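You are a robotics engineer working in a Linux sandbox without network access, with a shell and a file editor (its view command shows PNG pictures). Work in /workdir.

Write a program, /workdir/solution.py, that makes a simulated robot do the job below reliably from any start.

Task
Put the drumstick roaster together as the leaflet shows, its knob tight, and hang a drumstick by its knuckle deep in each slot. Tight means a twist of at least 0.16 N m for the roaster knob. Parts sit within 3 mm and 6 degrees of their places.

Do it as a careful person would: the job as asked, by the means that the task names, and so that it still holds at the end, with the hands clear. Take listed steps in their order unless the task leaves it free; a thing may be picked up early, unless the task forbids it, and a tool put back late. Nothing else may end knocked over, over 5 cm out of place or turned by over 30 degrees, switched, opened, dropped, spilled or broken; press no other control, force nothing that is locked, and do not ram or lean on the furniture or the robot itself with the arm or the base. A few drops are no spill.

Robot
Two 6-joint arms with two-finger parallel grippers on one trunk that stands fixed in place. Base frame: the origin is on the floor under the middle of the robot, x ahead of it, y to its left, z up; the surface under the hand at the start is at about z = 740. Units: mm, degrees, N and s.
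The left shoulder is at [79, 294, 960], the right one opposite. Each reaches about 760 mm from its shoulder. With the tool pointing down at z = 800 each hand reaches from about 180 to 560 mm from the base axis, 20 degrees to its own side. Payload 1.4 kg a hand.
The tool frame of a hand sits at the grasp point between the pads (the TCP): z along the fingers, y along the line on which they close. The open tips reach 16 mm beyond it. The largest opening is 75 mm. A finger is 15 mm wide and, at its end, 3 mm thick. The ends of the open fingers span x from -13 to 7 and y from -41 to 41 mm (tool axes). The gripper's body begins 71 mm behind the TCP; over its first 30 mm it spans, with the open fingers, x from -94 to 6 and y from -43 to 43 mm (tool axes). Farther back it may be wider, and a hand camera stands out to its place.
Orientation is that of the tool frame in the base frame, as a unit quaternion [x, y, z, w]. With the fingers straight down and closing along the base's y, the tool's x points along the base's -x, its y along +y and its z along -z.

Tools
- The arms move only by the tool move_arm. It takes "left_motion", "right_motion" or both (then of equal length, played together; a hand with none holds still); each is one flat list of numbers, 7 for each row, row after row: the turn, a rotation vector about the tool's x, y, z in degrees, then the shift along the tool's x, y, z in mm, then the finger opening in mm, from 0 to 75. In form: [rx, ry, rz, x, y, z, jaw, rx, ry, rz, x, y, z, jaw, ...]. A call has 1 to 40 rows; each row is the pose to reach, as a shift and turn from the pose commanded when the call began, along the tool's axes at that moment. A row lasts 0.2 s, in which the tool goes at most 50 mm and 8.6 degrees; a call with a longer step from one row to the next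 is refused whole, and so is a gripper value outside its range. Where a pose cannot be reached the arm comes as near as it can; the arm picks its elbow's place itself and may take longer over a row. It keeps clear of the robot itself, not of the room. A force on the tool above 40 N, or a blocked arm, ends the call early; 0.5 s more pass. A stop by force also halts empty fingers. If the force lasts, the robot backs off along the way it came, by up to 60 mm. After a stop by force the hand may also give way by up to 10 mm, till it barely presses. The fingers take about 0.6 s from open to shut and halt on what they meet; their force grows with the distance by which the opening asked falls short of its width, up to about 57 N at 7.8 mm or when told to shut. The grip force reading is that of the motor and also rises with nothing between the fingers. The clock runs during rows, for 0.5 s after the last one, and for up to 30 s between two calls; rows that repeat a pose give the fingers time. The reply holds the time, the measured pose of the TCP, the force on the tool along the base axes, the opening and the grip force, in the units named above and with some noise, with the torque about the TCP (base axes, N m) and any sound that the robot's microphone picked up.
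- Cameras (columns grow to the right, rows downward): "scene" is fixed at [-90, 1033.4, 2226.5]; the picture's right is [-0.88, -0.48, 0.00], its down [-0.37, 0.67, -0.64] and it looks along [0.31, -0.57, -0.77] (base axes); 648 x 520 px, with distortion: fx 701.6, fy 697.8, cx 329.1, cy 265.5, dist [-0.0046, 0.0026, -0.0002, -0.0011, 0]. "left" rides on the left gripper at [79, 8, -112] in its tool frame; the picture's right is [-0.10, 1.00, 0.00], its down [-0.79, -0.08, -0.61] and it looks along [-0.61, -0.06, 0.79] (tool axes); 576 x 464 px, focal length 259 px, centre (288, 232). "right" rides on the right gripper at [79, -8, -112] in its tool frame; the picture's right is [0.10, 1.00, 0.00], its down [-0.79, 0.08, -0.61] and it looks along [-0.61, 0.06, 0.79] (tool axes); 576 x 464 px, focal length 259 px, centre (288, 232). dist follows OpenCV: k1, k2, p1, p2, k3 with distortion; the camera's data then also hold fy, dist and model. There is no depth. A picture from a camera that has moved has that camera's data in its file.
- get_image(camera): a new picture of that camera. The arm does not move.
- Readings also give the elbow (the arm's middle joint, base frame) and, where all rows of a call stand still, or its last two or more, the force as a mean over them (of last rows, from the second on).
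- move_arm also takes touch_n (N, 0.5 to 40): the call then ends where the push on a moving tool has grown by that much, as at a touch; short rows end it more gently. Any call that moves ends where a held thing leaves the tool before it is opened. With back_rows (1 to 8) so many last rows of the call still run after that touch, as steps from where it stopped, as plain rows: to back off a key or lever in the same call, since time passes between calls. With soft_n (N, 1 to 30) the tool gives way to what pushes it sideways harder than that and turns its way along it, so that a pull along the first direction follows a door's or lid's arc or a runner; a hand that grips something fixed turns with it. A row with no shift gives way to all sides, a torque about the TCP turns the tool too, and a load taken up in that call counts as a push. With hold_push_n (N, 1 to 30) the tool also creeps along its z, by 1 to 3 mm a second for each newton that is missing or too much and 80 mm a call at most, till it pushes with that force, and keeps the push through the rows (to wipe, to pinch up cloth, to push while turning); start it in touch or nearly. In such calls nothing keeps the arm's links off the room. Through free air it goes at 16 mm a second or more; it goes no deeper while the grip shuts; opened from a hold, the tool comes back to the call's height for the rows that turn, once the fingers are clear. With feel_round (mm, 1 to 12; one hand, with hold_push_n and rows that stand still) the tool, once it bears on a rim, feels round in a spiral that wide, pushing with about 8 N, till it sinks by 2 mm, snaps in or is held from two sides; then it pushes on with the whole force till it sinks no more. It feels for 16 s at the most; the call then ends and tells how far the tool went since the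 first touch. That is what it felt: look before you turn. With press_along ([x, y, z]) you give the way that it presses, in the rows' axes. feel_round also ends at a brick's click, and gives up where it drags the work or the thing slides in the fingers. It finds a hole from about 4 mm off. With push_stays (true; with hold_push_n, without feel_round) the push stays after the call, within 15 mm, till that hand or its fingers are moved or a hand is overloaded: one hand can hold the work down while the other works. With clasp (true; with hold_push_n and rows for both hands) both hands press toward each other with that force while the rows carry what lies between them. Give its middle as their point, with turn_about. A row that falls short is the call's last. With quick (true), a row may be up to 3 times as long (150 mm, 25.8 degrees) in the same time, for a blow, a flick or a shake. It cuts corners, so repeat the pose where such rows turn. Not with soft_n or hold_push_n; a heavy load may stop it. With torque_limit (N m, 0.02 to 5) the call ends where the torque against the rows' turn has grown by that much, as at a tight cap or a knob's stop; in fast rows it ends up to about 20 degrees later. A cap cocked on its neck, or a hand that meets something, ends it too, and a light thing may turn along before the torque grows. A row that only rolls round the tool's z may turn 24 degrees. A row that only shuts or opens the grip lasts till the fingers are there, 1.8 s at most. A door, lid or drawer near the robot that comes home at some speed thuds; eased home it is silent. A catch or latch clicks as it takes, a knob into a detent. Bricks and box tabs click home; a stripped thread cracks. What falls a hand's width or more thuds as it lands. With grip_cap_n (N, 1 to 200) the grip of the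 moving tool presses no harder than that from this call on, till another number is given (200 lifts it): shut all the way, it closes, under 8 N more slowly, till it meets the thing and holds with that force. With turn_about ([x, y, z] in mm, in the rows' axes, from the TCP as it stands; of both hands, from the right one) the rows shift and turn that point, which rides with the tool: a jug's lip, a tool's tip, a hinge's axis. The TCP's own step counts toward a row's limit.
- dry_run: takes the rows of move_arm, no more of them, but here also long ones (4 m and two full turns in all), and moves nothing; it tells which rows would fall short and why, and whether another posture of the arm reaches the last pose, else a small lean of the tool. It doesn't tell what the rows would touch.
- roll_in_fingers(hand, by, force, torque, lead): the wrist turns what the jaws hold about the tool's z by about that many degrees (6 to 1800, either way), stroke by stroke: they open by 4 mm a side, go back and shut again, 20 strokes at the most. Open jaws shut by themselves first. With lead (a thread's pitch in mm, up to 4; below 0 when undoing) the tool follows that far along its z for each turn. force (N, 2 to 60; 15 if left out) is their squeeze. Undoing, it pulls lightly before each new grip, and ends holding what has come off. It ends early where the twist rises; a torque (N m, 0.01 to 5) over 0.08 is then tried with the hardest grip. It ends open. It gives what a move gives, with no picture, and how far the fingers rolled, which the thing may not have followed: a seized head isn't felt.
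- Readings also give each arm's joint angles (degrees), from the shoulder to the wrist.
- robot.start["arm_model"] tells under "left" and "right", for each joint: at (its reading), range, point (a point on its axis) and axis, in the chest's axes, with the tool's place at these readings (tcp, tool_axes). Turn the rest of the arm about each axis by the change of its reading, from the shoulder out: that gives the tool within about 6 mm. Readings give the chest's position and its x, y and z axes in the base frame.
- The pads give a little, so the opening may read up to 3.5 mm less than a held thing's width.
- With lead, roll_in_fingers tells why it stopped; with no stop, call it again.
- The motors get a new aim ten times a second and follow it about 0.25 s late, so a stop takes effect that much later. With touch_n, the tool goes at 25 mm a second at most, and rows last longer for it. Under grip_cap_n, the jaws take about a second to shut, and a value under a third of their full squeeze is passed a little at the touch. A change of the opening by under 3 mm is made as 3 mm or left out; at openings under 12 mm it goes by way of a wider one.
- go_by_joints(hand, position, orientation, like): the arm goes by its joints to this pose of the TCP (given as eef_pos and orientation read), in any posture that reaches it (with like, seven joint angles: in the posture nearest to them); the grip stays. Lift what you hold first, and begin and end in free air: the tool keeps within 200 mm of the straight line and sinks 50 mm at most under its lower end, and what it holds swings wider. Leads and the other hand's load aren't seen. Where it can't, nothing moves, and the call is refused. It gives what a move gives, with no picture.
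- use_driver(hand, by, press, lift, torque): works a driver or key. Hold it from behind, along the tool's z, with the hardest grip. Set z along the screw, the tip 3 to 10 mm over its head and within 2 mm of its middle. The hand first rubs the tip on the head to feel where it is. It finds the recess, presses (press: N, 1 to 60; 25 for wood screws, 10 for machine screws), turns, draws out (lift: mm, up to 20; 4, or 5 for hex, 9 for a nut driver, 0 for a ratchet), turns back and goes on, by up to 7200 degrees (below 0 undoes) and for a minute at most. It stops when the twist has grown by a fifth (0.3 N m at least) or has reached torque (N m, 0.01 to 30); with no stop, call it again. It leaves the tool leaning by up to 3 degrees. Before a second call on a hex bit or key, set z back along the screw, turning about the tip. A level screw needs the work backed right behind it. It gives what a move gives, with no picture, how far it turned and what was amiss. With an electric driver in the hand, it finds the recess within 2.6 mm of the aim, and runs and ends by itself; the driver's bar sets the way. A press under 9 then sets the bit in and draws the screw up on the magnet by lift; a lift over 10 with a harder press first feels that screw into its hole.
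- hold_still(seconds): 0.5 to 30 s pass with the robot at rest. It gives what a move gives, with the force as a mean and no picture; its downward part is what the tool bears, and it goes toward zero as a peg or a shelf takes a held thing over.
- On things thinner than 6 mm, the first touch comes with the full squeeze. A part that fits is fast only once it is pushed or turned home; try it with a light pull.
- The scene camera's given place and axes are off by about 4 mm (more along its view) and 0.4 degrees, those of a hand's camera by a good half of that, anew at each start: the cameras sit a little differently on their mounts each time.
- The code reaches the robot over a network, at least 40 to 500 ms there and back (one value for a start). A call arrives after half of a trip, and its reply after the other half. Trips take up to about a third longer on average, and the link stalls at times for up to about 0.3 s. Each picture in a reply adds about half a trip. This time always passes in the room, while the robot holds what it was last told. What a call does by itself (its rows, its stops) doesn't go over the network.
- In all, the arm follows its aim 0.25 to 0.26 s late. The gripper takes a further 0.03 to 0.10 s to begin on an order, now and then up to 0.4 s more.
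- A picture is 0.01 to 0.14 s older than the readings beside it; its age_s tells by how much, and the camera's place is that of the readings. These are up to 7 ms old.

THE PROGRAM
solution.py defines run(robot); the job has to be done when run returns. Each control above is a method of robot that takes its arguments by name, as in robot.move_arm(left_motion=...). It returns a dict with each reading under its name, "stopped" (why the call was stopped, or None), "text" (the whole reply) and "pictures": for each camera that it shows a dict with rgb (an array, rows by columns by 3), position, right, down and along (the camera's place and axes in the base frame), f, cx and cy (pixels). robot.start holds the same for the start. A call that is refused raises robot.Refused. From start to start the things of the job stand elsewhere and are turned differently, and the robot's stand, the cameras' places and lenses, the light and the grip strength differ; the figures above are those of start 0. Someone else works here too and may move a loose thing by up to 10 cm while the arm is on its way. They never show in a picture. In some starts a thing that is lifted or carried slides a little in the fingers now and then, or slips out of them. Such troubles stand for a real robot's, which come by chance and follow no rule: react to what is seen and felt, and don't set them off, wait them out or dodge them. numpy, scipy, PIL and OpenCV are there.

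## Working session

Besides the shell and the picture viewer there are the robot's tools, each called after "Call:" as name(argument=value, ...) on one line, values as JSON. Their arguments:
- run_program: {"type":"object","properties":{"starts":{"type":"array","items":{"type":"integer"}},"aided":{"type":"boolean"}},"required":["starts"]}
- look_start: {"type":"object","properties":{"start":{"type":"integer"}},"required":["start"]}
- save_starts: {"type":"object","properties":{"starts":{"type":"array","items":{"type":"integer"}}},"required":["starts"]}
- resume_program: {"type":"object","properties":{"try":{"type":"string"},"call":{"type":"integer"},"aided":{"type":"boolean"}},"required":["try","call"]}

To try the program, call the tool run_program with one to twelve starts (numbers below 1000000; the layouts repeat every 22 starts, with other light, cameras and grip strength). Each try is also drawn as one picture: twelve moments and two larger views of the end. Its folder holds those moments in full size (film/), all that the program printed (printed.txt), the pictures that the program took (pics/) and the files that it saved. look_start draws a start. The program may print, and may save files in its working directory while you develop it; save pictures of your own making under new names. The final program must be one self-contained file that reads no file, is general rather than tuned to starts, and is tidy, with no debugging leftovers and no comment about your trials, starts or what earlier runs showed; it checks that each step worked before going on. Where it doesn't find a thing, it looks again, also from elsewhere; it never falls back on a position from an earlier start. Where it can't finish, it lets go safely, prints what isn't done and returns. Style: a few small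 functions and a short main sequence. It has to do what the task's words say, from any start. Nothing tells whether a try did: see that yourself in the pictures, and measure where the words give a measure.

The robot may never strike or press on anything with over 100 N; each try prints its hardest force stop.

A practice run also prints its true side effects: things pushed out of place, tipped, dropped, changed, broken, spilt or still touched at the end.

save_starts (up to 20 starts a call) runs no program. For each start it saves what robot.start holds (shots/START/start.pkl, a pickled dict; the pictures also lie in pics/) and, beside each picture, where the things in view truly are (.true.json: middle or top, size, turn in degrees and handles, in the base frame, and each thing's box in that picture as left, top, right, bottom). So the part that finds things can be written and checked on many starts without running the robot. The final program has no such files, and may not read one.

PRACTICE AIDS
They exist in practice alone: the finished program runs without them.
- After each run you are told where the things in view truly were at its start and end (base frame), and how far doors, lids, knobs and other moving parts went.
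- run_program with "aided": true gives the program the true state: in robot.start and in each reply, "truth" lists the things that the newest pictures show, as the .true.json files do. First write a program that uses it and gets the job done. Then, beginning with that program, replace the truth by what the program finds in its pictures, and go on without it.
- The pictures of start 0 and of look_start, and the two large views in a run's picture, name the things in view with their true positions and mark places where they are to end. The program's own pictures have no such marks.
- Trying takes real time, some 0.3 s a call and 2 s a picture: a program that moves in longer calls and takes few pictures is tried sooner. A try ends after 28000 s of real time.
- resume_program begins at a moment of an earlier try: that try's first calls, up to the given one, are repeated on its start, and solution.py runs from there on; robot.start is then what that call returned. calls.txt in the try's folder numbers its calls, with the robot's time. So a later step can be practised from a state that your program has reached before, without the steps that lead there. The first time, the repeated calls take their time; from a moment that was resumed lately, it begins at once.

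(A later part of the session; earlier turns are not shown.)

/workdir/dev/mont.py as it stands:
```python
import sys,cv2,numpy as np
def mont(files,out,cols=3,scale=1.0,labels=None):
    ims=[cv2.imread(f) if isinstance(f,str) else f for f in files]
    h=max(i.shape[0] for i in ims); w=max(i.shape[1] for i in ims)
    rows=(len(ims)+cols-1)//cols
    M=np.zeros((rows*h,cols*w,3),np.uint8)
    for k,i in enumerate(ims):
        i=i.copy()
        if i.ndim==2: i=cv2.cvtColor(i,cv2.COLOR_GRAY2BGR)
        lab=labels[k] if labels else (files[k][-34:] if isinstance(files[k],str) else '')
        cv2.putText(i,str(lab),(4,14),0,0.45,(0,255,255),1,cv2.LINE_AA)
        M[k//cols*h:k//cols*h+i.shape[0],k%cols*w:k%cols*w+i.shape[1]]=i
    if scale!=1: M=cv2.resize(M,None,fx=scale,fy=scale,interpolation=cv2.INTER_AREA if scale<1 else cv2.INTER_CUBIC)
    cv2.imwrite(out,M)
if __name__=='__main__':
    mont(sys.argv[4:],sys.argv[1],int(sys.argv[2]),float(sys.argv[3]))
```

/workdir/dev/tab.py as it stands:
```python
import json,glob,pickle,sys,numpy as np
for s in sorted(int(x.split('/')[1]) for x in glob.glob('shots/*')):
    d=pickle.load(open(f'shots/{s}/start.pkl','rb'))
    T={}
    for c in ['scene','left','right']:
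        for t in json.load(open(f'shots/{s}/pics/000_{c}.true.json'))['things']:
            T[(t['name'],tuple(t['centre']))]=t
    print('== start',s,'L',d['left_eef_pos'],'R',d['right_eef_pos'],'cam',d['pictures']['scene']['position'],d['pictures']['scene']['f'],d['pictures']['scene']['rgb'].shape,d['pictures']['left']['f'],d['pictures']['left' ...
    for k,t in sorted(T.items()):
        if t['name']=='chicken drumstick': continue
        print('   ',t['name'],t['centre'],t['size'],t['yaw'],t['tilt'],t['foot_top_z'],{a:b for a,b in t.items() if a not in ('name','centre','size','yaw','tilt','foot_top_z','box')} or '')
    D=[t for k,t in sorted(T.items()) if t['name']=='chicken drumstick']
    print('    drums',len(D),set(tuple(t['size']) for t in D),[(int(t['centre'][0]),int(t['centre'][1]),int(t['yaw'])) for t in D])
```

View /workdir/viz/m1.png

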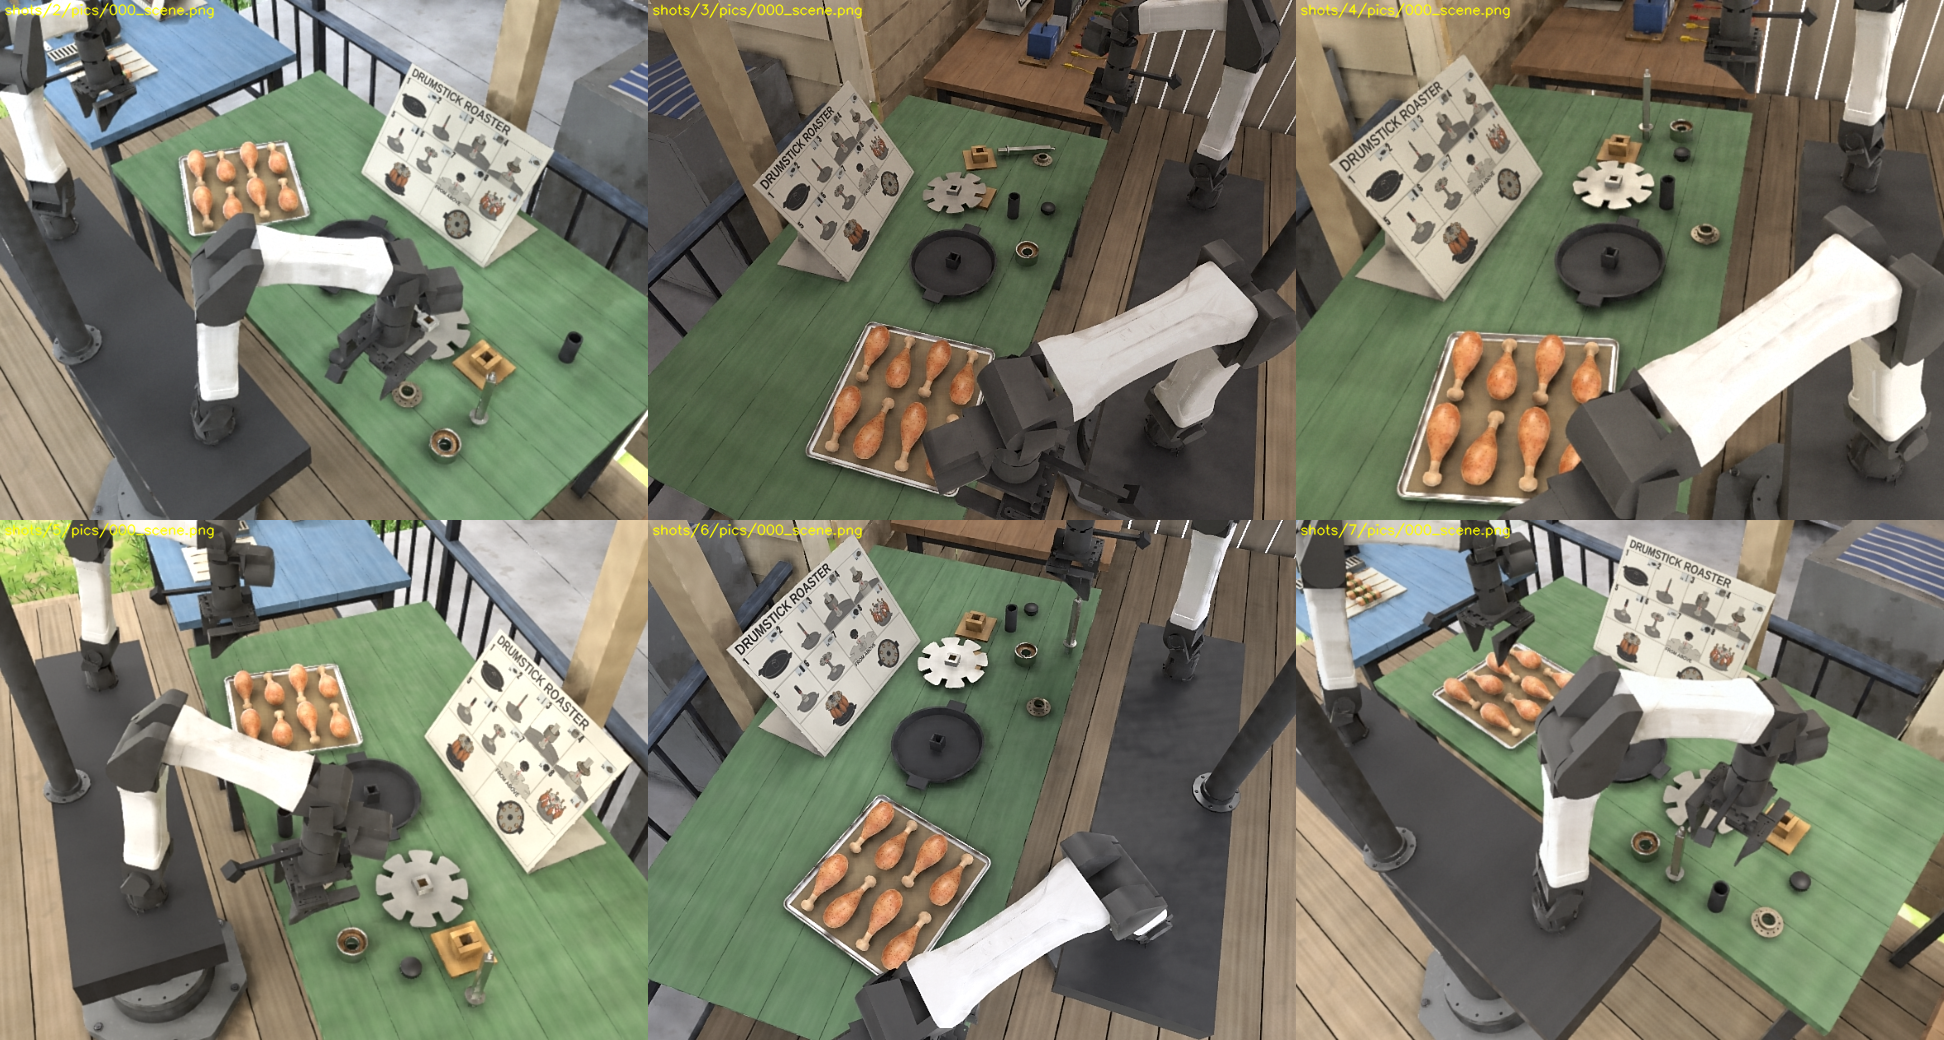

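View /workdir/viz/m2.png

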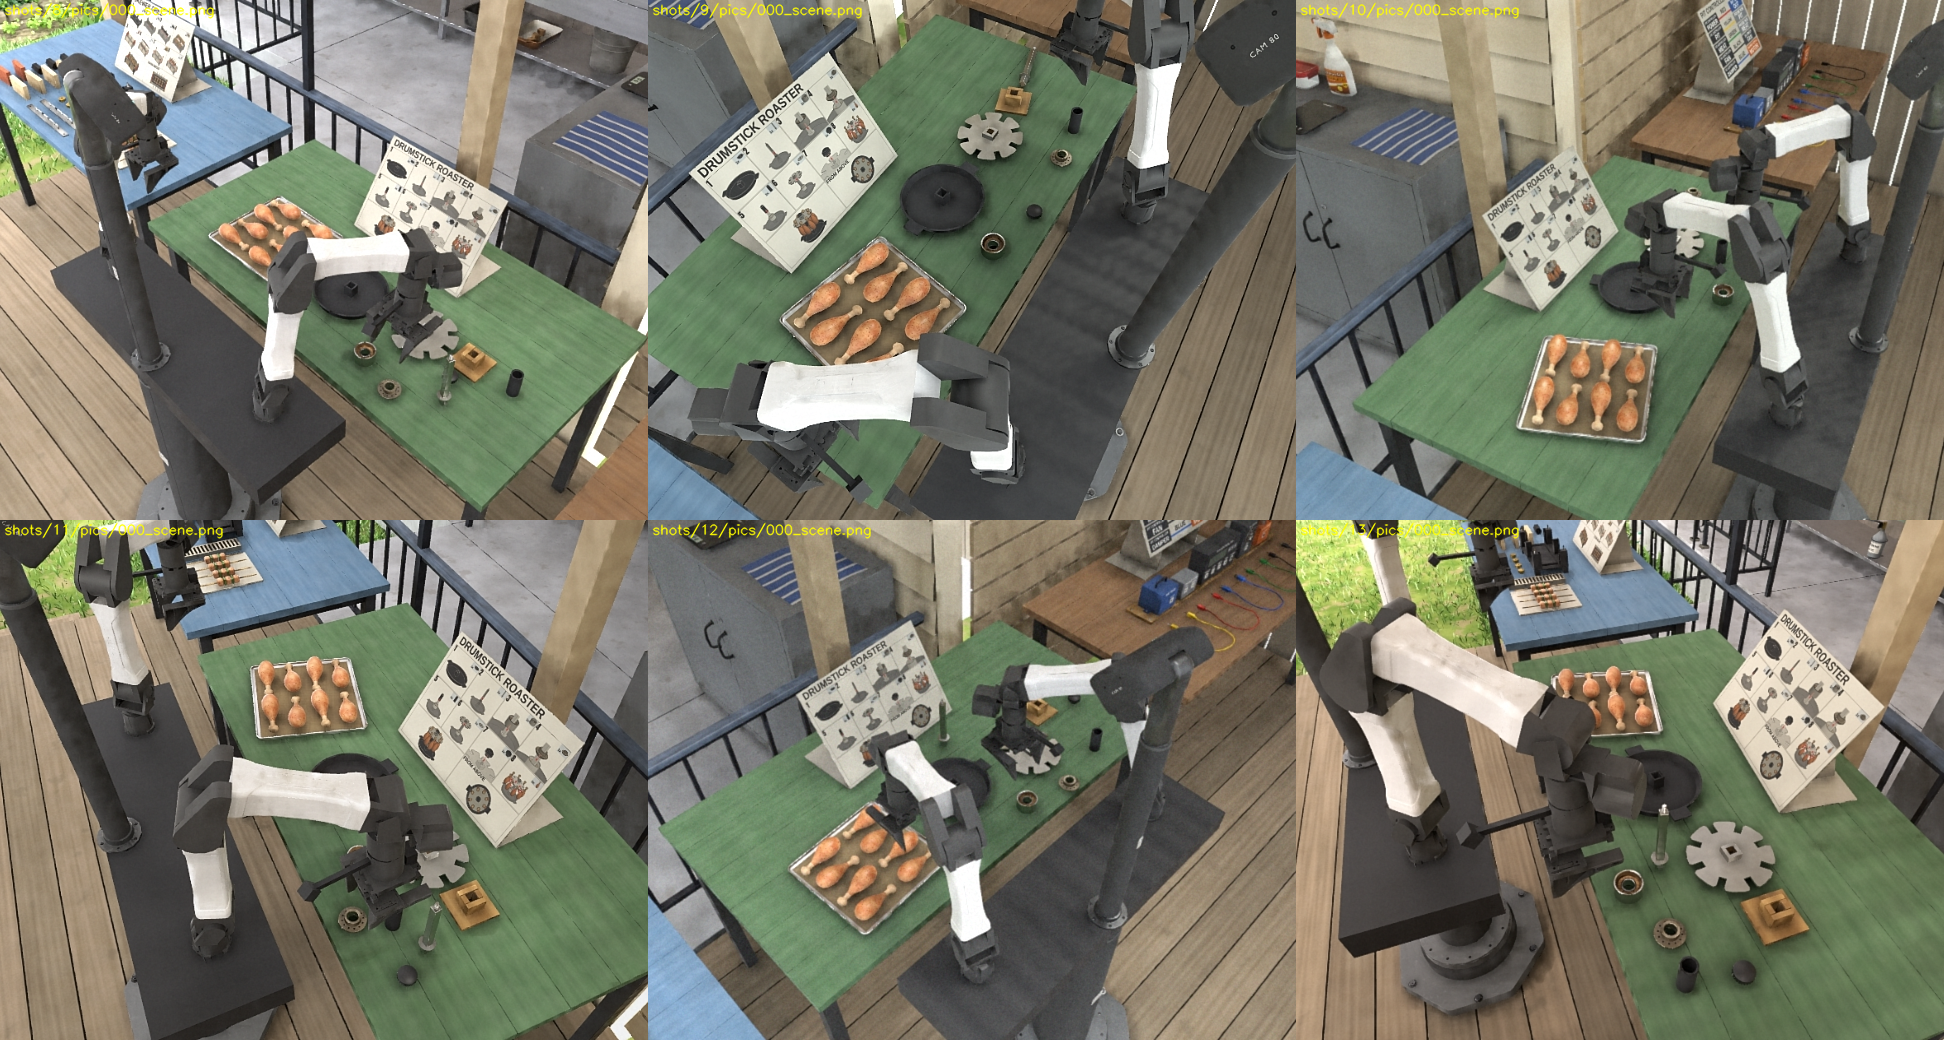

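Call:
save_starts(starts=[20,21,22,23,24,25,26,27,28,29,30,31,32,33,34,35,36,37,38,39])

```text
shots/20: start.pkl, pics/000_scene.true.json, pics/000_right.true.json, pics/000_left.true.json
shots/21: start.pkl, pics/000_scene.true.json, pics/000_right.true.json, pics/000_left.true.json
shots/22: start.pkl, pics/000_scene.true.json, pics/000_right.true.json, pics/000_left.true.json
shots/23: start.pkl, pics/000_scene.true.json, pics/000_right.true.json, pics/000_left.true.json
shots/24: start.pkl, pics/000_scene.true.json, pics/000_right.true.json, pics/000_left.true.json
shots/25: start.pkl, pics/000_scene.true.json, pics/000_right.true.json, pics/000_left.true.json
shots/26: start.pkl, pics/000_scene.true.json, pics/000_right.true.json, pics/000_left.true.json
shots/27: start.pkl, pics/000_scene.true.json, pics/000_right.true.json, pics/000_left.true.json
shots/28: start.pkl, pics/000_scene.true.json, pics/000_right.true.json, pics/000_left.true.json
shots/29: start.pkl, pics/000_scene.true.json, pics/000_right.true.json, pics/000_left.true.json
shots/30: start.pkl, pics/000_scene.true.json, pics/000_right.true.json, pics/000_left.true.json
shots/31: start.pkl, pics/000_scene.true.json, pics/000_right.true.json, pics/000_left.true.json
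shots/32: start.pkl, pics/000_scene.true.json, pics/000_right.true.json, pics/000_left.true.json
shots/33: start.pkl, pics/000_scene.true.json, pics/000_right.true.json, pics/000_left.true.json
shots/34: start.pkl, pics/000_scene.true.json, pics/000_right.true.json, pics/000_left.true.json
shots/35: start.pkl, pics/000_scene.true.json, pics/000_right.true.json, pics/000_left.true.json
shots/36: start.pkl, pics/000_scene.true.json, pics/000_right.true.json, pics/000_left.true.json
shots/37: start.pkl, pics/000_scene.true.json, pics/000_right.true.json, pics/000_left.true.json
shots/38: start.pkl, pics/000_scene.true.json, pics/000_right.true.json, pics/000_left.true.json
shots/39: start.pkl, pics/000_scene.true.json, pics/000_right.true.json, pics/000_left.true.json
```

```bash
cd /workdir && python3 dev/tab.py | awk '/== start 20 /{p=1} /== start 27 /{p=0} p' | cut -c1-200; python3 dev/mont.py viz/m1.png 4 0.75 shots/{14,15,16,17,18,19,20,21}/pics/000_scene.png
```

```text
== start 20 L [243.6, 484.8, 997.6] R [313.8, -114.4, 959.0] cam [ 100.1  436.6 1747.9] 453.3 (520, 648, 3) 259.4 (464, 576, 3)
    roaster knob [384.0, -448.0, 753.0] [38.0, 38.0, 26.0] -180.0 0 [740.0, 766.0] 
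    roaster pan [533.0, -41.0, 758.0] [256.0, 210.0, 36.0] 85.0 0 [740.0, 776.0] 
    roaster post [425.0, -309.0, 830.0] [34.0, 34.0, 181.0] -121.0 0 [740.0, 921.0] 
    sheet pan [510.0, 299.0, 746.0] [300.0, 290.0, 12.0] -98.0 0 [740.0, 752.0] 
    slotted wheel [550.0, -280.0, 761.0] [174.0, 174.0, 18.0] -90.0 0 [752.0, 770.0] 
    smoke cup [327.0, -26.0, 756.0] [56.0, 56.0, 32.0] 71.0 0 [740.0, 772.0] 
    smoke cup lid [467.0, -550.0, 750.0] [58.0, 58.0, 21.0] 13.0 0 [740.0, 761.0] 
    spacer tube [351.0, -377.0, 775.0] [31.0, 31.0, 70.0] -129.0 0 [740.0, 810.0] 
    drums 8 {(45.0, 43.0, 122.0)} [(401, 243, 151), (421, 383, 150), (468, 233, -33), (487, 374, -27), (534, 224, 154), (553, 365, 146), (600, 215, -31), (620, 356, -27)]
== start 21 L [216.5, 510.9, 1001.8] R [296.3, -408.6, 982.4] cam [ 114.4 -860.7 1933.5] 626.6 (520, 648, 3) 259.4 (464, 576, 3)
    post holder [559.0, -376.0, 759.0] [90.0, 90.0, 38.0] -91.0 0 [740.0, 778.0] 
    roaster knob [491.0, -486.0, 753.0] [38.0, 38.0, 26.0] 94.0 0 [740.0, 766.0] 
    roaster pan [554.0, 25.0, 758.0] [256.0, 210.0, 36.0] -93.0 0 [740.0, 776.0] 
    roaster post [613.0, -386.0, 830.0] [34.0, 34.0, 181.0] -92.0 0 [740.0, 921.0] 
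    slotted wheel [542.0, -220.0, 761.0] [174.0, 174.0, 18.0] -85.0 0 [752.0, 770.0] 
    smoke cup [372.0, -213.0, 756.0] [56.0, 56.0, 32.0] -157.0 0 [740.0, 772.0] 
    smoke cup lid [362.0, -444.0, 750.0] [58.0, 58.0, 21.0] -92.0 0 [740.0, 761.0] 
    spacer tube [402.0, -347.0, 775.0] [31.0, 31.0, 70.0] -43.0 0 [740.0, 810.0] 
    drums 8 {(45.0, 43.0, 122.0)} [(379, 284, 158), (382, 426, 157), (446, 282, -26), (449, 424, -20), (513, 281, 161), (516, 423, 153), (580, 279, -24), (583, 421, -21)]
== start 22 L [223.6, 505.3, 984.9] R [291.5, -414.5, 955.2] cam [ 252.8  848.4 1954.2] 650.8 (520, 648, 3) 259.4 (464, 576, 3)
    post holder [560.0, -382.0, 759.0] [90.0, 90.0, 38.0] -83.0 0 [740.0, 778.0] 
    roaster knob [421.0, -210.0, 753.0] [38.0, 38.0, 26.0] -64.0 0 [740.0, 766.0] 
    roaster pan [536.0, 16.0, 758.0] [256.0, 210.0, 36.0] -94.0 0 [740.0, 776.0] 
    roaster post [503.0, -395.0, 830.0] [34.0, 34.0, 181.0] 95.0 0 [740.0, 921.0] 
    slotted wheel [550.0, -230.0, 761.0] [174.0, 174.0, 18.0] -90.0 0 [752.0, 770.0] 
    smoke cup [365.0, 111.0, 756.0] [56.0, 56.0, 32.0] 54.0 0 [740.0, 772.0] 
    smoke cup lid [415.0, -439.0, 750.0] [58.0, 58.0, 21.0] 142.0 0 [740.0, 761.0] 
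    spacer tube [362.0, -116.0, 775.0] [31.0, 31.0, 70.0] -149.0 0 [740.0, 810.0] 
    drums 8 {(45.0, 43.0, 122.0)} [(443, 401, 163), (455, 259, 164), (509, 407, -14), (522, 265, -20), (576, 413, 159), (589, 271, 167), (643, 418, -14), (655, 277, -18)]
== start 23 L [285.8, 427.0, 956.8] R [233.1, -496.8, 958.2] cam [ 138.5  439.7 1749.7] 498.2 (520, 648, 3) 259.4 (464, 576, 3)
    post holder [520.0, -520.0, 759.0] [90.0, 90.0, 38.0] -90.0 0 [740.0, 778.0] 
    roaster knob [282.0, -501.0, 753.0] [38.0, 38.0, 26.0] 153.0 0 [740.0, 766.0] 
    roaster pan [433.0, -153.0, 758.0] [256.0, 210.0, 36.0] 6.0 0 [740.0, 776.0] 
    roaster post [588.0, -519.0, 830.0] [34.0, 34.0, 181.0] -172.0 0 [740.0, 921.0] 
    slotted wheel [500.0, -380.0, 761.0] [174.0, 174.0, 18.0] -90.0 0 [752.0, 770.0] 
    smoke cup [324.0, -366.0, 756.0] [56.0, 56.0, 32.0] -59.0 0 [740.0, 772.0] 
    smoke cup lid [486.0, -663.0, 750.0] [58.0, 58.0, 21.0] -174.0 0 [740.0, 761.0] 
    spacer tube [373.0, -446.0, 775.0] [31.0, 31.0, 70.0] 125.0 0 [740.0, 810.0] 
    drums 8 {(45.0, 43.0, 122.0)} [(323, 83, 156), (330, 224, 155), (390, 79, -28), (397, 221, -22), (457, 76, 159), (464, 218, 151), (523, 72, -26), (531, 214, -22)]
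== start 24 L [338.5, 202.7, 985.6] R [276.8, -440.7, 997.9] cam [ 205.8  469.5 1763.1] 465.7 (520, 648, 3) 259.4 (464, 576, 3)
    roaster knob [354.0, -276.0, 753.0] [38.0, 38.0, 26.0] 48.0 0 [740.0, 766.0] 
    roaster pan [561.0, -83.0, 758.0] [256.0, 210.0, 36.0] 22.0 0 [740.0, 776.0] 
    roaster post [465.0, -548.0, 830.0] [34.0, 34.0, 181.0] -55.0 0 [740.0, 921.0] 
    sheet pan [496.0, 278.0, 746.0] [300.0, 290.0, 12.0] -115.0 0 [740.0, 752.0] 
    slotted wheel [550.0, -330.0, 761.0] [174.0, 174.0, 18.0] -90.0 0 [752.0, 770.0] 
    smoke cup [380.0, -546.0, 756.0] [56.0, 56.0, 32.0] -132.0 0 [740.0, 772.0] 
    smoke cup lid [405.0, -421.0, 750.0] [58.0, 58.0, 21.0] 158.0 0 [740.0, 761.0] 
    spacer tube [716.0, -560.0, 775.0] [31.0, 31.0, 70.0] 4.0 0 [740.0, 810.0] 
    drums 8 {(45.0, 43.0, 122.0)} [(375, 257, 134), (435, 228, -51), (436, 385, 133), (496, 200, 137), (496, 357, -44), (556, 171, -49), (557, 328, 129), (617, 299, -45)]
== start 25 L [218.3, 510.7, 957.6] R [297.1, -409.8, 997.7] cam [ 204.3  545.6 1742.3] 442.5 (520, 648, 3) 259.4 (464, 576, 3)
    roaster knob [412.0, -246.0, 753.0] [38.0, 38.0, 26.0] -129.0 0 [740.0, 766.0] 
    roaster pan [570.0, 20.0, 758.0] [256.0, 210.0, 36.0] -90.0 0 [740.0, 776.0] 
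    roaster post [546.0, -469.0, 753.0] [34.0, 34.0, 181.0] 33.0 94 [730.0, 776.0] 
    sheet pan [514.0, 371.0, 746.0] [300.0, 290.0, 12.0] -83.0 0 [740.0, 752.0] 
    slotted wheel [672.0, -216.0, 758.0] [174.0, 174.0, 18.0] -87.0 6 [740.0, 777.0] 
    smoke cup [413.0, -71.0, 756.0] [56.0, 56.0, 32.0] 108.0 0 [740.0, 772.0] 
    smoke cup lid [489.0, -448.0, 750.0] [58.0, 58.0, 21.0] 49.0 0 [740.0, 761.0] 
    spacer tube [494.0, -199.0, 775.0] [31.0, 31.0, 70.0] -164.0 0 [740.0, 810.0] 
    drums 8 {(45.0, 43.0, 122.0)} [(405, 429, 165), (423, 288, 166), (472, 438, -12), (489, 297, -18), (538, 446, 161), (556, 305, 169), (605, 455, -12), (622, 314, -16)]
== start 26 L [287.2, 564.8, 959.8] R [286.9, -429.5, 957.6] cam [ 165.2  790.7 2047.8] 701.6 (520, 648, 3) 259.4 (464, 576, 3)
    post holder [570.0, -470.0, 759.0] [90.0, 90.0, 38.0] -90.0 0 [740.0, 778.0] 
    roaster knob [424.0, -479.0, 753.0] [38.0, 38.0, 26.0] 179.0 0 [740.0, 766.0] 
    roaster pan [499.0, -90.0, 758.0] [256.0, 210.0, 36.0] -94.0 0 [740.0, 776.0] 
    roaster post [524.0, -552.0, 830.0] [34.0, 34.0, 181.0] 103.0 0 [740.0, 921.0] 
    slotted wheel [550.0, -330.0, 761.0] [174.0, 174.0, 18.0] -90.0 0 [752.0, 770.0] 
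    smoke cup [441.0, -575.0, 756.0] [56.0, 56.0, 32.0] -67.0 0 [740.0, 772.0] 
    smoke cup lid [333.0, -214.0, 750.0] [58.0, 58.0, 21.0] 98.0 0 [740.0, 761.0] 
    spacer tube [427.0, -297.0, 775.0] [31.0, 31.0, 70.0] -76.0 0 [740.0, 810.0] 
    drums 8 {(45.0, 43.0, 122.0)} [(445, 319, 168), (468, 179, 169), (511, 330, -9), (534, 190, -16), (577, 341, 164), (600, 201, 171), (643, 352, -10), (667, 212, -14)]
```

View /workdir/viz/m1.png

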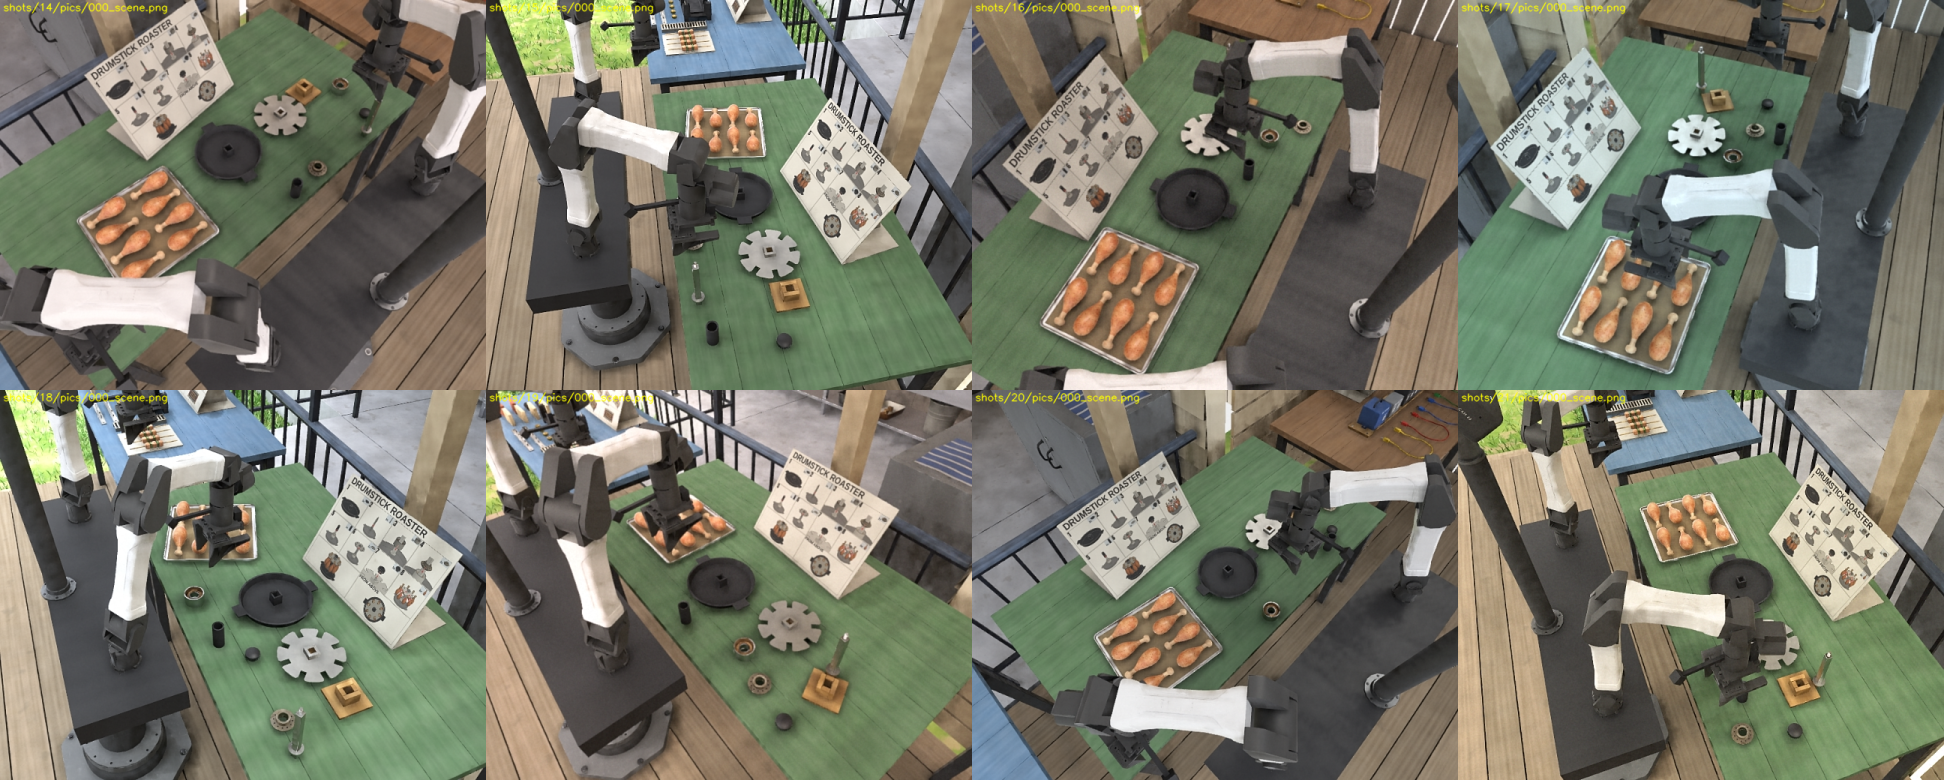

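```bash
cd /workdir && cat > dev/kin.py <<'E'
import numpy as np
from scipy.spatial.transform import Rotation as Rot
IDX=[0,1,3,4,5,6]
def rotv(v): return Rot.from_rotvec(np.radians(v)).as_matrix()
def pose(R=np.eye(3),p=(0,0,0)):
    T=np.eye(4); T[:3,:3]=R; T[:3,3]=p; return T
def inv(T): return pose(T[:3,:3].T,-T[:3,:3].T@T[:3,3])
def rvec(R): return np.degrees(Rot.from_matrix(R).as_rotvec())
DOWN=np.diag([-1.,1,-1])
class Chain:
    def __init__(s,start,side):
        m=start['arm_model'][side]
        s.at=np.array(m['at'])[IDX]; s.lim=np.array(m['range'])[IDX]
        s.pt=np.array(m['point'])[IDX]+start['chest position']; s.ax=np.array(m['axis'])[IDX]
        s.ax/=np.linalg.norm(s.ax,axis=1)[:,None]
        s.T0=pose(Rot.from_matrix(np.array(m['tool_axes']).T).as_matrix(),np.array(m['tcp'])+start['chest position'])
    def fk(s,q,full=False):
        T=np.eye(4); P=[];A=[]
        for i in range(6):
            P.append(T[:3,:3]@s.pt[i]+T[:3,3]); A.append(T[:3,:3]@s.ax[i])
            R=rotv(s.ax[i]*(q[i]-s.at[i])); T=T@pose(R,s.pt[i]-R@s.pt[i])
        T=T@s.T0
        return (T,np.array(P),np.array(A)) if full else T
    def ik(s,T,q=None,n=60):
        q=np.array(s.at if q is None else q,float)
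        for _ in range(n):
            F,P,A=s.fk(q,True)
            e=np.r_[T[:3,3]-F[:3,3],np.radians(rvec(T[:3,:3]@F[:3,:3].T))*200]
            if np.linalg.norm(e)<0.05: break
            J=np.vstack([np.cross(A,F[:3,3]-P).T,A.T*200])
            d=np.degrees(np.linalg.solve(J.T@J+25*np.eye(6),J.T@e))
            q=np.clip(q+d*min(1,20/np.abs(d).max()),s.lim[:,0],s.lim[:,1])
        return q,np.linalg.norm(e)
E
cat > dev/t1.py <<'E'
import pickle,sys; sys.path.insert(0,'dev')
from kin import *
np.set_printoptions(precision=2,suppress=True,linewidth=160)
d=pickle.load(open('shots/0/start.pkl','rb'))
for side in ['left','right']:
    c=Chain(d,side)
    T,P,A=c.fk([0,0,90,0,90,0],True); print(T,P,A,sep='\n')
    for s in (1,2,3):
        e=pickle.load(open(f'shots/{s}/start.pkl','rb'))
        print(c.fk(np.array(e[side+'_joint angles'])[IDX])[:3,3]-e[side+'_eef_pos'])
c=Chain(d,'right')
for z in (760,800,850,900,950,1000,1050,1100):
    s=''
    for r in range(100,760,20):
        q,e=c.ik(pose(DOWN,(60+r,-300,z)),[0,20,90,60,90,0]); s+='#' if e<1 else '.'
    print(z,s)
print('     '+''.join(f'{r:<5d}' for r in range(100,760,100)))
E
python3 dev/t1.py
```

```text
[[   0.     -0.      1.    565.27]
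 [  -0.      1.      0.    299.98]
 [  -1.     -0.      0.   1240.01]
 [   0.      0.      0.      1.  ]]
[[  60.    300.    919.1 ]
 [  79.96  299.99  960.  ]
 [  79.95  299.97 1224.04]
 [ 325.01  300.03 1284.02]
 [ 399.04  300.04 1323.49]
 [ 434.31  300.03 1283.95]]
[[ 0.  0. -1.]
 [ 0.  1.  0.]
 [ 0.  1. -0.]
 [ 0.  1.  0.]
 [-0.  0.  1.]
 [-1. -0. -0.]]
[-0.14 -0.15 -0.04]
[-0.14 -0.2   0.13]
[-0.28 -0.24 -0.07]
[[  -0.     -0.      1.    565.31]
 [   0.      1.      0.   -300.01]
 [  -1.      0.     -0.   1239.97]
 [   0.      0.      0.      1.  ]]
[[  60.   -300.    919.1 ]
 [  80.   -299.97  960.  ]
 [  80.01 -300.01 1224.02]
 [ 324.98 -299.97 1283.97]
 [ 399.02 -300.05 1323.48]
 [ 434.29 -300.   1284.01]]
[[ 0.  0.  1.]
 [ 0.  1.  0.]
 [ 0.  1. -0.]
 [ 0.  1.  0.]
 [-0.  0. -1.]
 [ 1.  0. -0.]]
[0.29 0.03 0.13]
[-0.17  0.2   0.17]
[-0.19 -0.38 -0.58]
760 ####################.............
800 ####################.............
850 ###################..............
900 ##################...............
950 ################.................
1000 #############....................
1050 .................................
1100 .................................
     100  200  300  400  500  600  700  
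```

```bash
cd /workdir && cat > dev/t2.py <<'E'
import pickle,sys; sys.path.insert(0,'dev')
from kin import *
np.set_printoptions(precision=1,suppress=True,linewidth=160)
def onz(p,u,v,z=740):
    d=p['along']+p['right']*(u-p['cx'])/p['f']+p['down']*(v-p['cy'])/p.get('fy',p['f'])
    return p['position']+d*(z-p['position'][2])/d[2]
p=pickle.load(open('shots/0/start.pkl','rb'))['pictures']['scene']
print(onz(p,222,278),onz(p,320,205),onz(p,175,245))
for z in (900,950,1000,1050): print(z,onz(p,165,185,z),onz(p,276,107,z))
print('table',onz(p,15,400),onz(p,295,105),onz(p,485,170),onz(p,275,515))
E
python3 dev/t2.py
```

```text
[743.5 113.2 740. ] [ 645.7 -261.5  740. ] [929.2  76.1 740. ]
900 [976.9  12.8 900. ] [ 890.7 -429.1  900. ]
950 [936.7  51.3 950. ] [ 853.8 -373.9  950. ]
1000 [ 896.4   89.8 1000. ] [ 816.8 -318.8 1000. ]
1050 [ 856.2  128.2 1050. ] [ 779.8 -263.7 1050. ]
table [964.3 661.9 740. ] [ 957.5 -646.2  740. ] [ 267.5 -644.2  740. ] [275.7 602.4 740. ]
```

```bash
cd /workdir && cat > solution.py <<'E'
import sys, os, time, pickle
import numpy as np
print(os.getcwd(), os.listdir('.'), __file__ if '__file__' in globals() else None, os.path.exists('/workdir/dev/kin.py'), os.cpu_count())
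from scipy.spatial.transform import Rotation as Rot
def run(robot):
    print([a for a in dir(robot) if not a.startswith('__')])
    print(robot.start.keys())
    def R(pitch,yaw=0):
        return (Rot.from_euler('z',yaw,degrees=True)*Rot.from_euler('y',-pitch,degrees=True)*Rot.from_quat([0,1,0,0])).as_quat().tolist()
    for hand,p,pitch,yaw in [('left',[680,10,960],45,-10),('left',[690,0,900],45,-10),('left',[560,100,1000],45,-10),('left',[400,300,1000],20,0),('right',[660,-100,960],45,-10),('right',[650,-200,960],45,-10),('right',[660,-100,900],45,-10),('right',[630,-200,900],45,-10)]:
        try:
            r=robot.go_by_joints(hand=hand,position=p,orientation=R(pitch,yaw))
            print(p,R(pitch,yaw)); print(r['text'])
            r=robot.get_image(camera=hand)
            print(r['text'], r.keys())
        except robot.Refused as e:
            print('refused',e)
    r=robot.move_arm(right_motion=[0,0,0,0,0,-30,75,0,0,0,0,0,-60,75])
    print(r['text'], r.keys(), r['pictures'].keys())
E
```

```text
(no output)
```

Call:
run_program(starts=[0], aided=true)

```text
start 0: the program ran to its end; ended at 8 s after 14 calls; force stops 0; side effects: none; picture: runs/004_start0/film.png
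truly, at the start (base frame, mm): roaster pan middle [536.0, 16.0, 758.0], turned -94.0 degrees; roaster post middle [503.0, -395.0, 830.0], turned 95.0 degrees; smoke cup middle [365.0, 111.0, 756.0], turned 54.0 degrees; smoke cup lid middle [415.0, -439.0, 750.0], turned 142.0 degrees; spacer tube middle [362.0, -116.0, 775.0], turned -149.0 degrees; slotted wheel middle [550.0, -230.0, 761.0], turned -90.0 degrees; chicken drumstick middle [443.0, 401.0, 762.0], turned 163.0 degrees; chicken drumstick middle [509.0, 407.0, 762.0], turned -14.0 degrees; chicken drumstick middle [576.0, 413.0, 762.0], turned 159.0 degrees; chicken drumstick middle [643.0, 418.0, 762.0], turned -14.0 degrees; chicken drumstick middle [455.0, 259.0, 762.0], turned 164.0 degrees; chicken drumstick middle [522.0, 265.0, 762.0], turned -20.0 degrees; chicken drumstick middle [589.0, 271.0, 762.0], turned 167.0 degrees; chicken drumstick middle [655.0, 277.0, 762.0], turned -18.0 degrees; roaster knob middle [421.0, -210.0, 753.0], turned -64.0 degrees; sheet pan middle [549.0, 339.0, 746.0], turned -85.0 degrees
truly, at the end (base frame, mm): roaster pan middle [536.0, 16.0, 758.0], turned -94.0 degrees; roaster post middle [503.0, -395.0, 830.0], turned 95.0 degrees; smoke cup middle [365.0, 111.0, 756.0], turned 54.0 degrees; smoke cup lid middle [415.0, -439.0, 750.0], turned 142.0 degrees; spacer tube middle [362.0, -116.0, 775.0], turned -149.0 degrees; slotted wheel middle [550.0, -230.0, 761.0], turned -90.0 degrees; chicken drumstick middle [443.0, 401.0, 762.0], turned 163.0 degrees; chicken drumstick middle [509.0, 407.0, 762.0], turned -14.0 degrees; chicken drumstick middle [576.0, 413.0, 762.0], turned 159.0 degrees; chicken drumstick middle [643.0, 418.0, 762.0], turned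 -14.0 degrees; chicken drumstick middle [455.0, 259.0, 762.0], turned 164.0 degrees; chicken drumstick middle [522.0, 265.0, 762.0], turned -20.0 degrees; chicken drumstick middle [589.0, 271.0, 762.0], turned 167.0 degrees; chicken drumstick middle [655.0, 277.0, 762.0], turned -18.0 degrees; roaster knob middle [421.0, -210.0, 753.0], turned -64.0 degrees; leaflet middle [805.0, -94.0, 873.0], turned -100.0 degrees
.382]
right_wrist_force: [-2.8, -1.6, -0.8]
right_torque: [0.04, 0.01, 0.03]
right_grip_width: 75.0
right_gripper_force: 0.0
right_joint angles: [22.8, 66.0, 0.0, 28.2, 45.5, 111.9, 24.1]
right_elbow: [300.9, -198.9, 1066.9]
chest position: [0.0, 0.0, 960.0]
chest axes: [[1.0, 0.0, 0.0], [0.0, 1.0, 0.0], [0.0, 0.0, 1.0]]
taken dict_keys(['stopped', 'text', 'taken', 'truth', 'pictures'])
[630, -200, 900] [0.0805214068653804, 0.9203638919632243, -0.03335305878500261, 0.3812272063696535]
time: 6.8
left_eef_pos: [401.8, 301.7, 1000.7]
left_orientation: [-0.003, 0.984, 0.003, 0.176]
left_wrist_force: [-0.1, -0.3, 0.1]
left_torque: [0.0, -0.01, -0.02]
left_grip_width: 75.0
left_gripper_force: 0.0
left_joint angles: [-0.1, 6.1, 0.0, 93.5, 60.1, 90.4, 0.2]
left_elbow: [108.1, 299.9, 1223.1]
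right_eef_pos: [628.0, -201.0, 888.4]
right_orientation: [0.082, 0.925, -0.038, 0.37]
right_wrist_force: [1.3, 1.3, -1.3]
right_torque: [-0.01, 0.01, -0.01]
right_grip_width: 75.0
right_gripper_force: 0.0
right_joint angles: [13.4, 44.4, 0.0, 71.7, 22.9, 106.5, 17.3]
right_elbow: [259.0, -252.9, 1148.9]
chest position: [0.0, 0.0, 960.0]
chest axes: [[1.0, -0.0001, 0.0], [0.0001, 1.0, 0.0], [0.0, 0.0, 1.0]]
taken dict_keys(['stopped', 'text', 'taken', 'truth', 'pictures'])
time: 8.0
left_eef_pos: [401.8, 301.7, 1000.7]
left_orientation: [-0.003, 0.984, 0.003, 0.176]
left_wrist_force: [0.2, -0.6, 0.5]
left_torque: [0.02, -0.02, 0.03]
left_grip_width: 75.0
left_gripper_force: 0.0
left_joint angles: [-0.1, 6.1, 0.0, 93.5, 60.1, 90.4, 0.2]
left_elbow: [108.1, 299.9, 1223.1]
right_eef_pos: [592.5, -192.3, 940.7]
right_orientation: [0.079, 0.92, -0.031, 0.383]
right_wrist_force: [1.8, 0.6, -0.2]
right_torque: [0.01, -0.05, 0.05]
right_grip_width: 75.0
right_gripper_force: 0.0
right_joint angles: [15.3, 33.0, 0.0, 79.5, 25.2, 107.3, 18.3]
right_elbow: [218.0, -257.0, 1181.9]
right joints allow a turn about the tool's z of: [100.0, -140.0]
chest position: [0.0, 0.0, 960.0]
chest axes: [[1.0, 0.0, 0.0], [0.0, 1.0, 0.0], [0.0, 0.0, 1.0]] dict_keys(['stopped', 'text', 'time', 'left_eef_pos', 'left_orientation', 'left_wrist_force', 'left_torque', 'left_grip_width', 'left_gripper_force', 'left_joint angles', 'left_elbow', 'right_eef_pos', 'right_orientation', 'right_wrist_force', 'right_torque', 'right_grip_width', 'right_gripper_force', 'right_joint angles', 'right_elbow', "right joints allow a turn about the tool's z of", 'chest position', 'chest axes', 'truth', 'pictures']) dict_keys([])
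```

```bash
cd /workdir && ls runs/004_start0 runs/004_start0/pics runs/004_start0/film; head -c 1500 runs/004_start0/printed.txt; cat runs/004_start0/calls.txt; grep -A3 '^\[' runs/004_start0/printed.txt | grep -v time | cut -c1-200| head -50; python3 dev/mont.py viz/m1.png 4 0.8 $(ls runs/004_start0/pics/*.png | grep -v 000_)
```

```text
runs/004_start0:
calls.txt
film
film.png
pics
printed.txt
solution.py

runs/004_start0/film:
00_0s.png
01_0s.png
02_0s.png
03_5s.png
04_5s.png
05_5s.png
06_5s.png
07_5s.png
08_5s.png
09_8s.png
10_8s.png
11_8s.png

runs/004_start0/pics:
000_left.json
000_left.png
000_right.json
000_right.png
000_scene.json
000_scene.png
004_left.json
004_left.png
006_left.json
006_left.png
009_right.json
009_right.png
012_right.json
012_right.png
014_right.json
014_right.png
/workdir/runs/004_start0 ['.link', 'solution.py', 'printed.txt', 'pics'] solution.py True 2
['Refused', '_answer', '_n', 'start']
dict_keys(['stopped', 'text', 'time', 'left_eef_pos', 'left_orientation', 'left_wrist_force', 'left_torque', 'left_grip_width', 'left_gripper_force', 'left_joint angles', 'left_elbow', 'right_eef_pos', 'right_orientation', 'right_wrist_force', 'right_torque', 'right_grip_width', 'right_gripper_force', 'right_joint angles', 'right_elbow', 'chest position', 'chest axes', 'truth', 'pictures', 'arm_model'])
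refused it found no way there; nothing moved
refused it found no way there; nothing moved
[560, 100, 1000] [0.0805214068653804, 0.9203638919632243, -0.03335305878500261, 0.3812272063696535]
time: 1.3
left_eef_pos: [559.3, 100.7, 1004.4]
left_orientation: [0.076, 0.919, -0.035, 0.384]
left_wrist_force: [-3.6, 1.9, -0.2]
left_torque: [-0.09, -0.03, 0.01]
left_grip_width: 75.0
left_gripper_force: 0.1
left_joint angles: [24.0, 29.1, 0.0, 71.4, 35.0, 99.8, 10.3]
left_elbow: [195.0, 240.1, 1191.1]
right_eef_pos: [294.0, -416.5, 994.3]
right_orientation: [0.003, 1.0, -0.005, 0.001]
right_wrist_force: [-0.1, 0.5, 0.3]
right_torque: [0.01, 0.02, 0.05]
right_grip_width: 75.0
right_gripper_force: 0.0
right_joint angles: [-22.5, 6.1, 0.0, 94.8, 78.7, 90.6, -22.2]
right_elbow: [105.0, -318.2, 1222.2]
chest position: [0.0, 0.0, 960.0]
chest axes: [[1.0, 0.0, 0.0], [0.0, 1.0, 0.0], [0.0, 0.0, 1.0]]
taken dict_keys(['stopped', 'text', 'taken', 'truth', 'pictures'])1 1.3 s go_by_joints
2 1.4 s get_image
3 2.5 s go_by_joints
4 2.6 s get_image
5 4.1 s go_by_joints
6 4.2 s get_image
7 5.3 s go_by_joints
8 5.4 s get_image
9 6.8 s go_by_joints
10 6.9 s get_image
11 8.0 s move_arm
['Refused', '_answer', '_n', 'start']
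refused it found no way there; nothing moved
refused it found no way there; nothing moved
[560, 100, 1000] [0.0805214068653804, 0.9203638919632243, -0.03335305878500261, 0.3812272063696535]
left_eef_pos: [559.3, 100.7, 1004.4]
left_orientation: [0.076, 0.919, -0.035, 0.384]
--
[400, 300, 1000] [0.0, 0.9848077530122081, 0.0, 0.17364817766693036]
left_eef_pos: [402.6, 301.3, 1001.3]
left_orientation: [-0.003, 0.984, 0.002, 0.178]
--
[650, -200, 960] [0.0805214068653804, 0.9203638919632243, -0.03335305878500261, 0.3812272063696535]
left_eef_pos: [401.8, 302.0, 1000.7]
left_orientation: [-0.003, 0.984, 0.003, 0.176]
--
[660, -100, 900] [0.0805214068653804, 0.9203638919632243, -0.03335305878500261, 0.3812272063696535]
left_eef_pos: [401.8, 302.2, 1000.8]
left_orientation: [-0.004, 0.984, 0.003, 0.176]
--
[630, -200, 900] [0.0805214068653804, 0.9203638919632243, -0.03335305878500261, 0.3812272063696535]
left_eef_pos: [401.8, 301.7, 1000.7]
left_orientation: [-0.003, 0.984, 0.003, 0.176]
```

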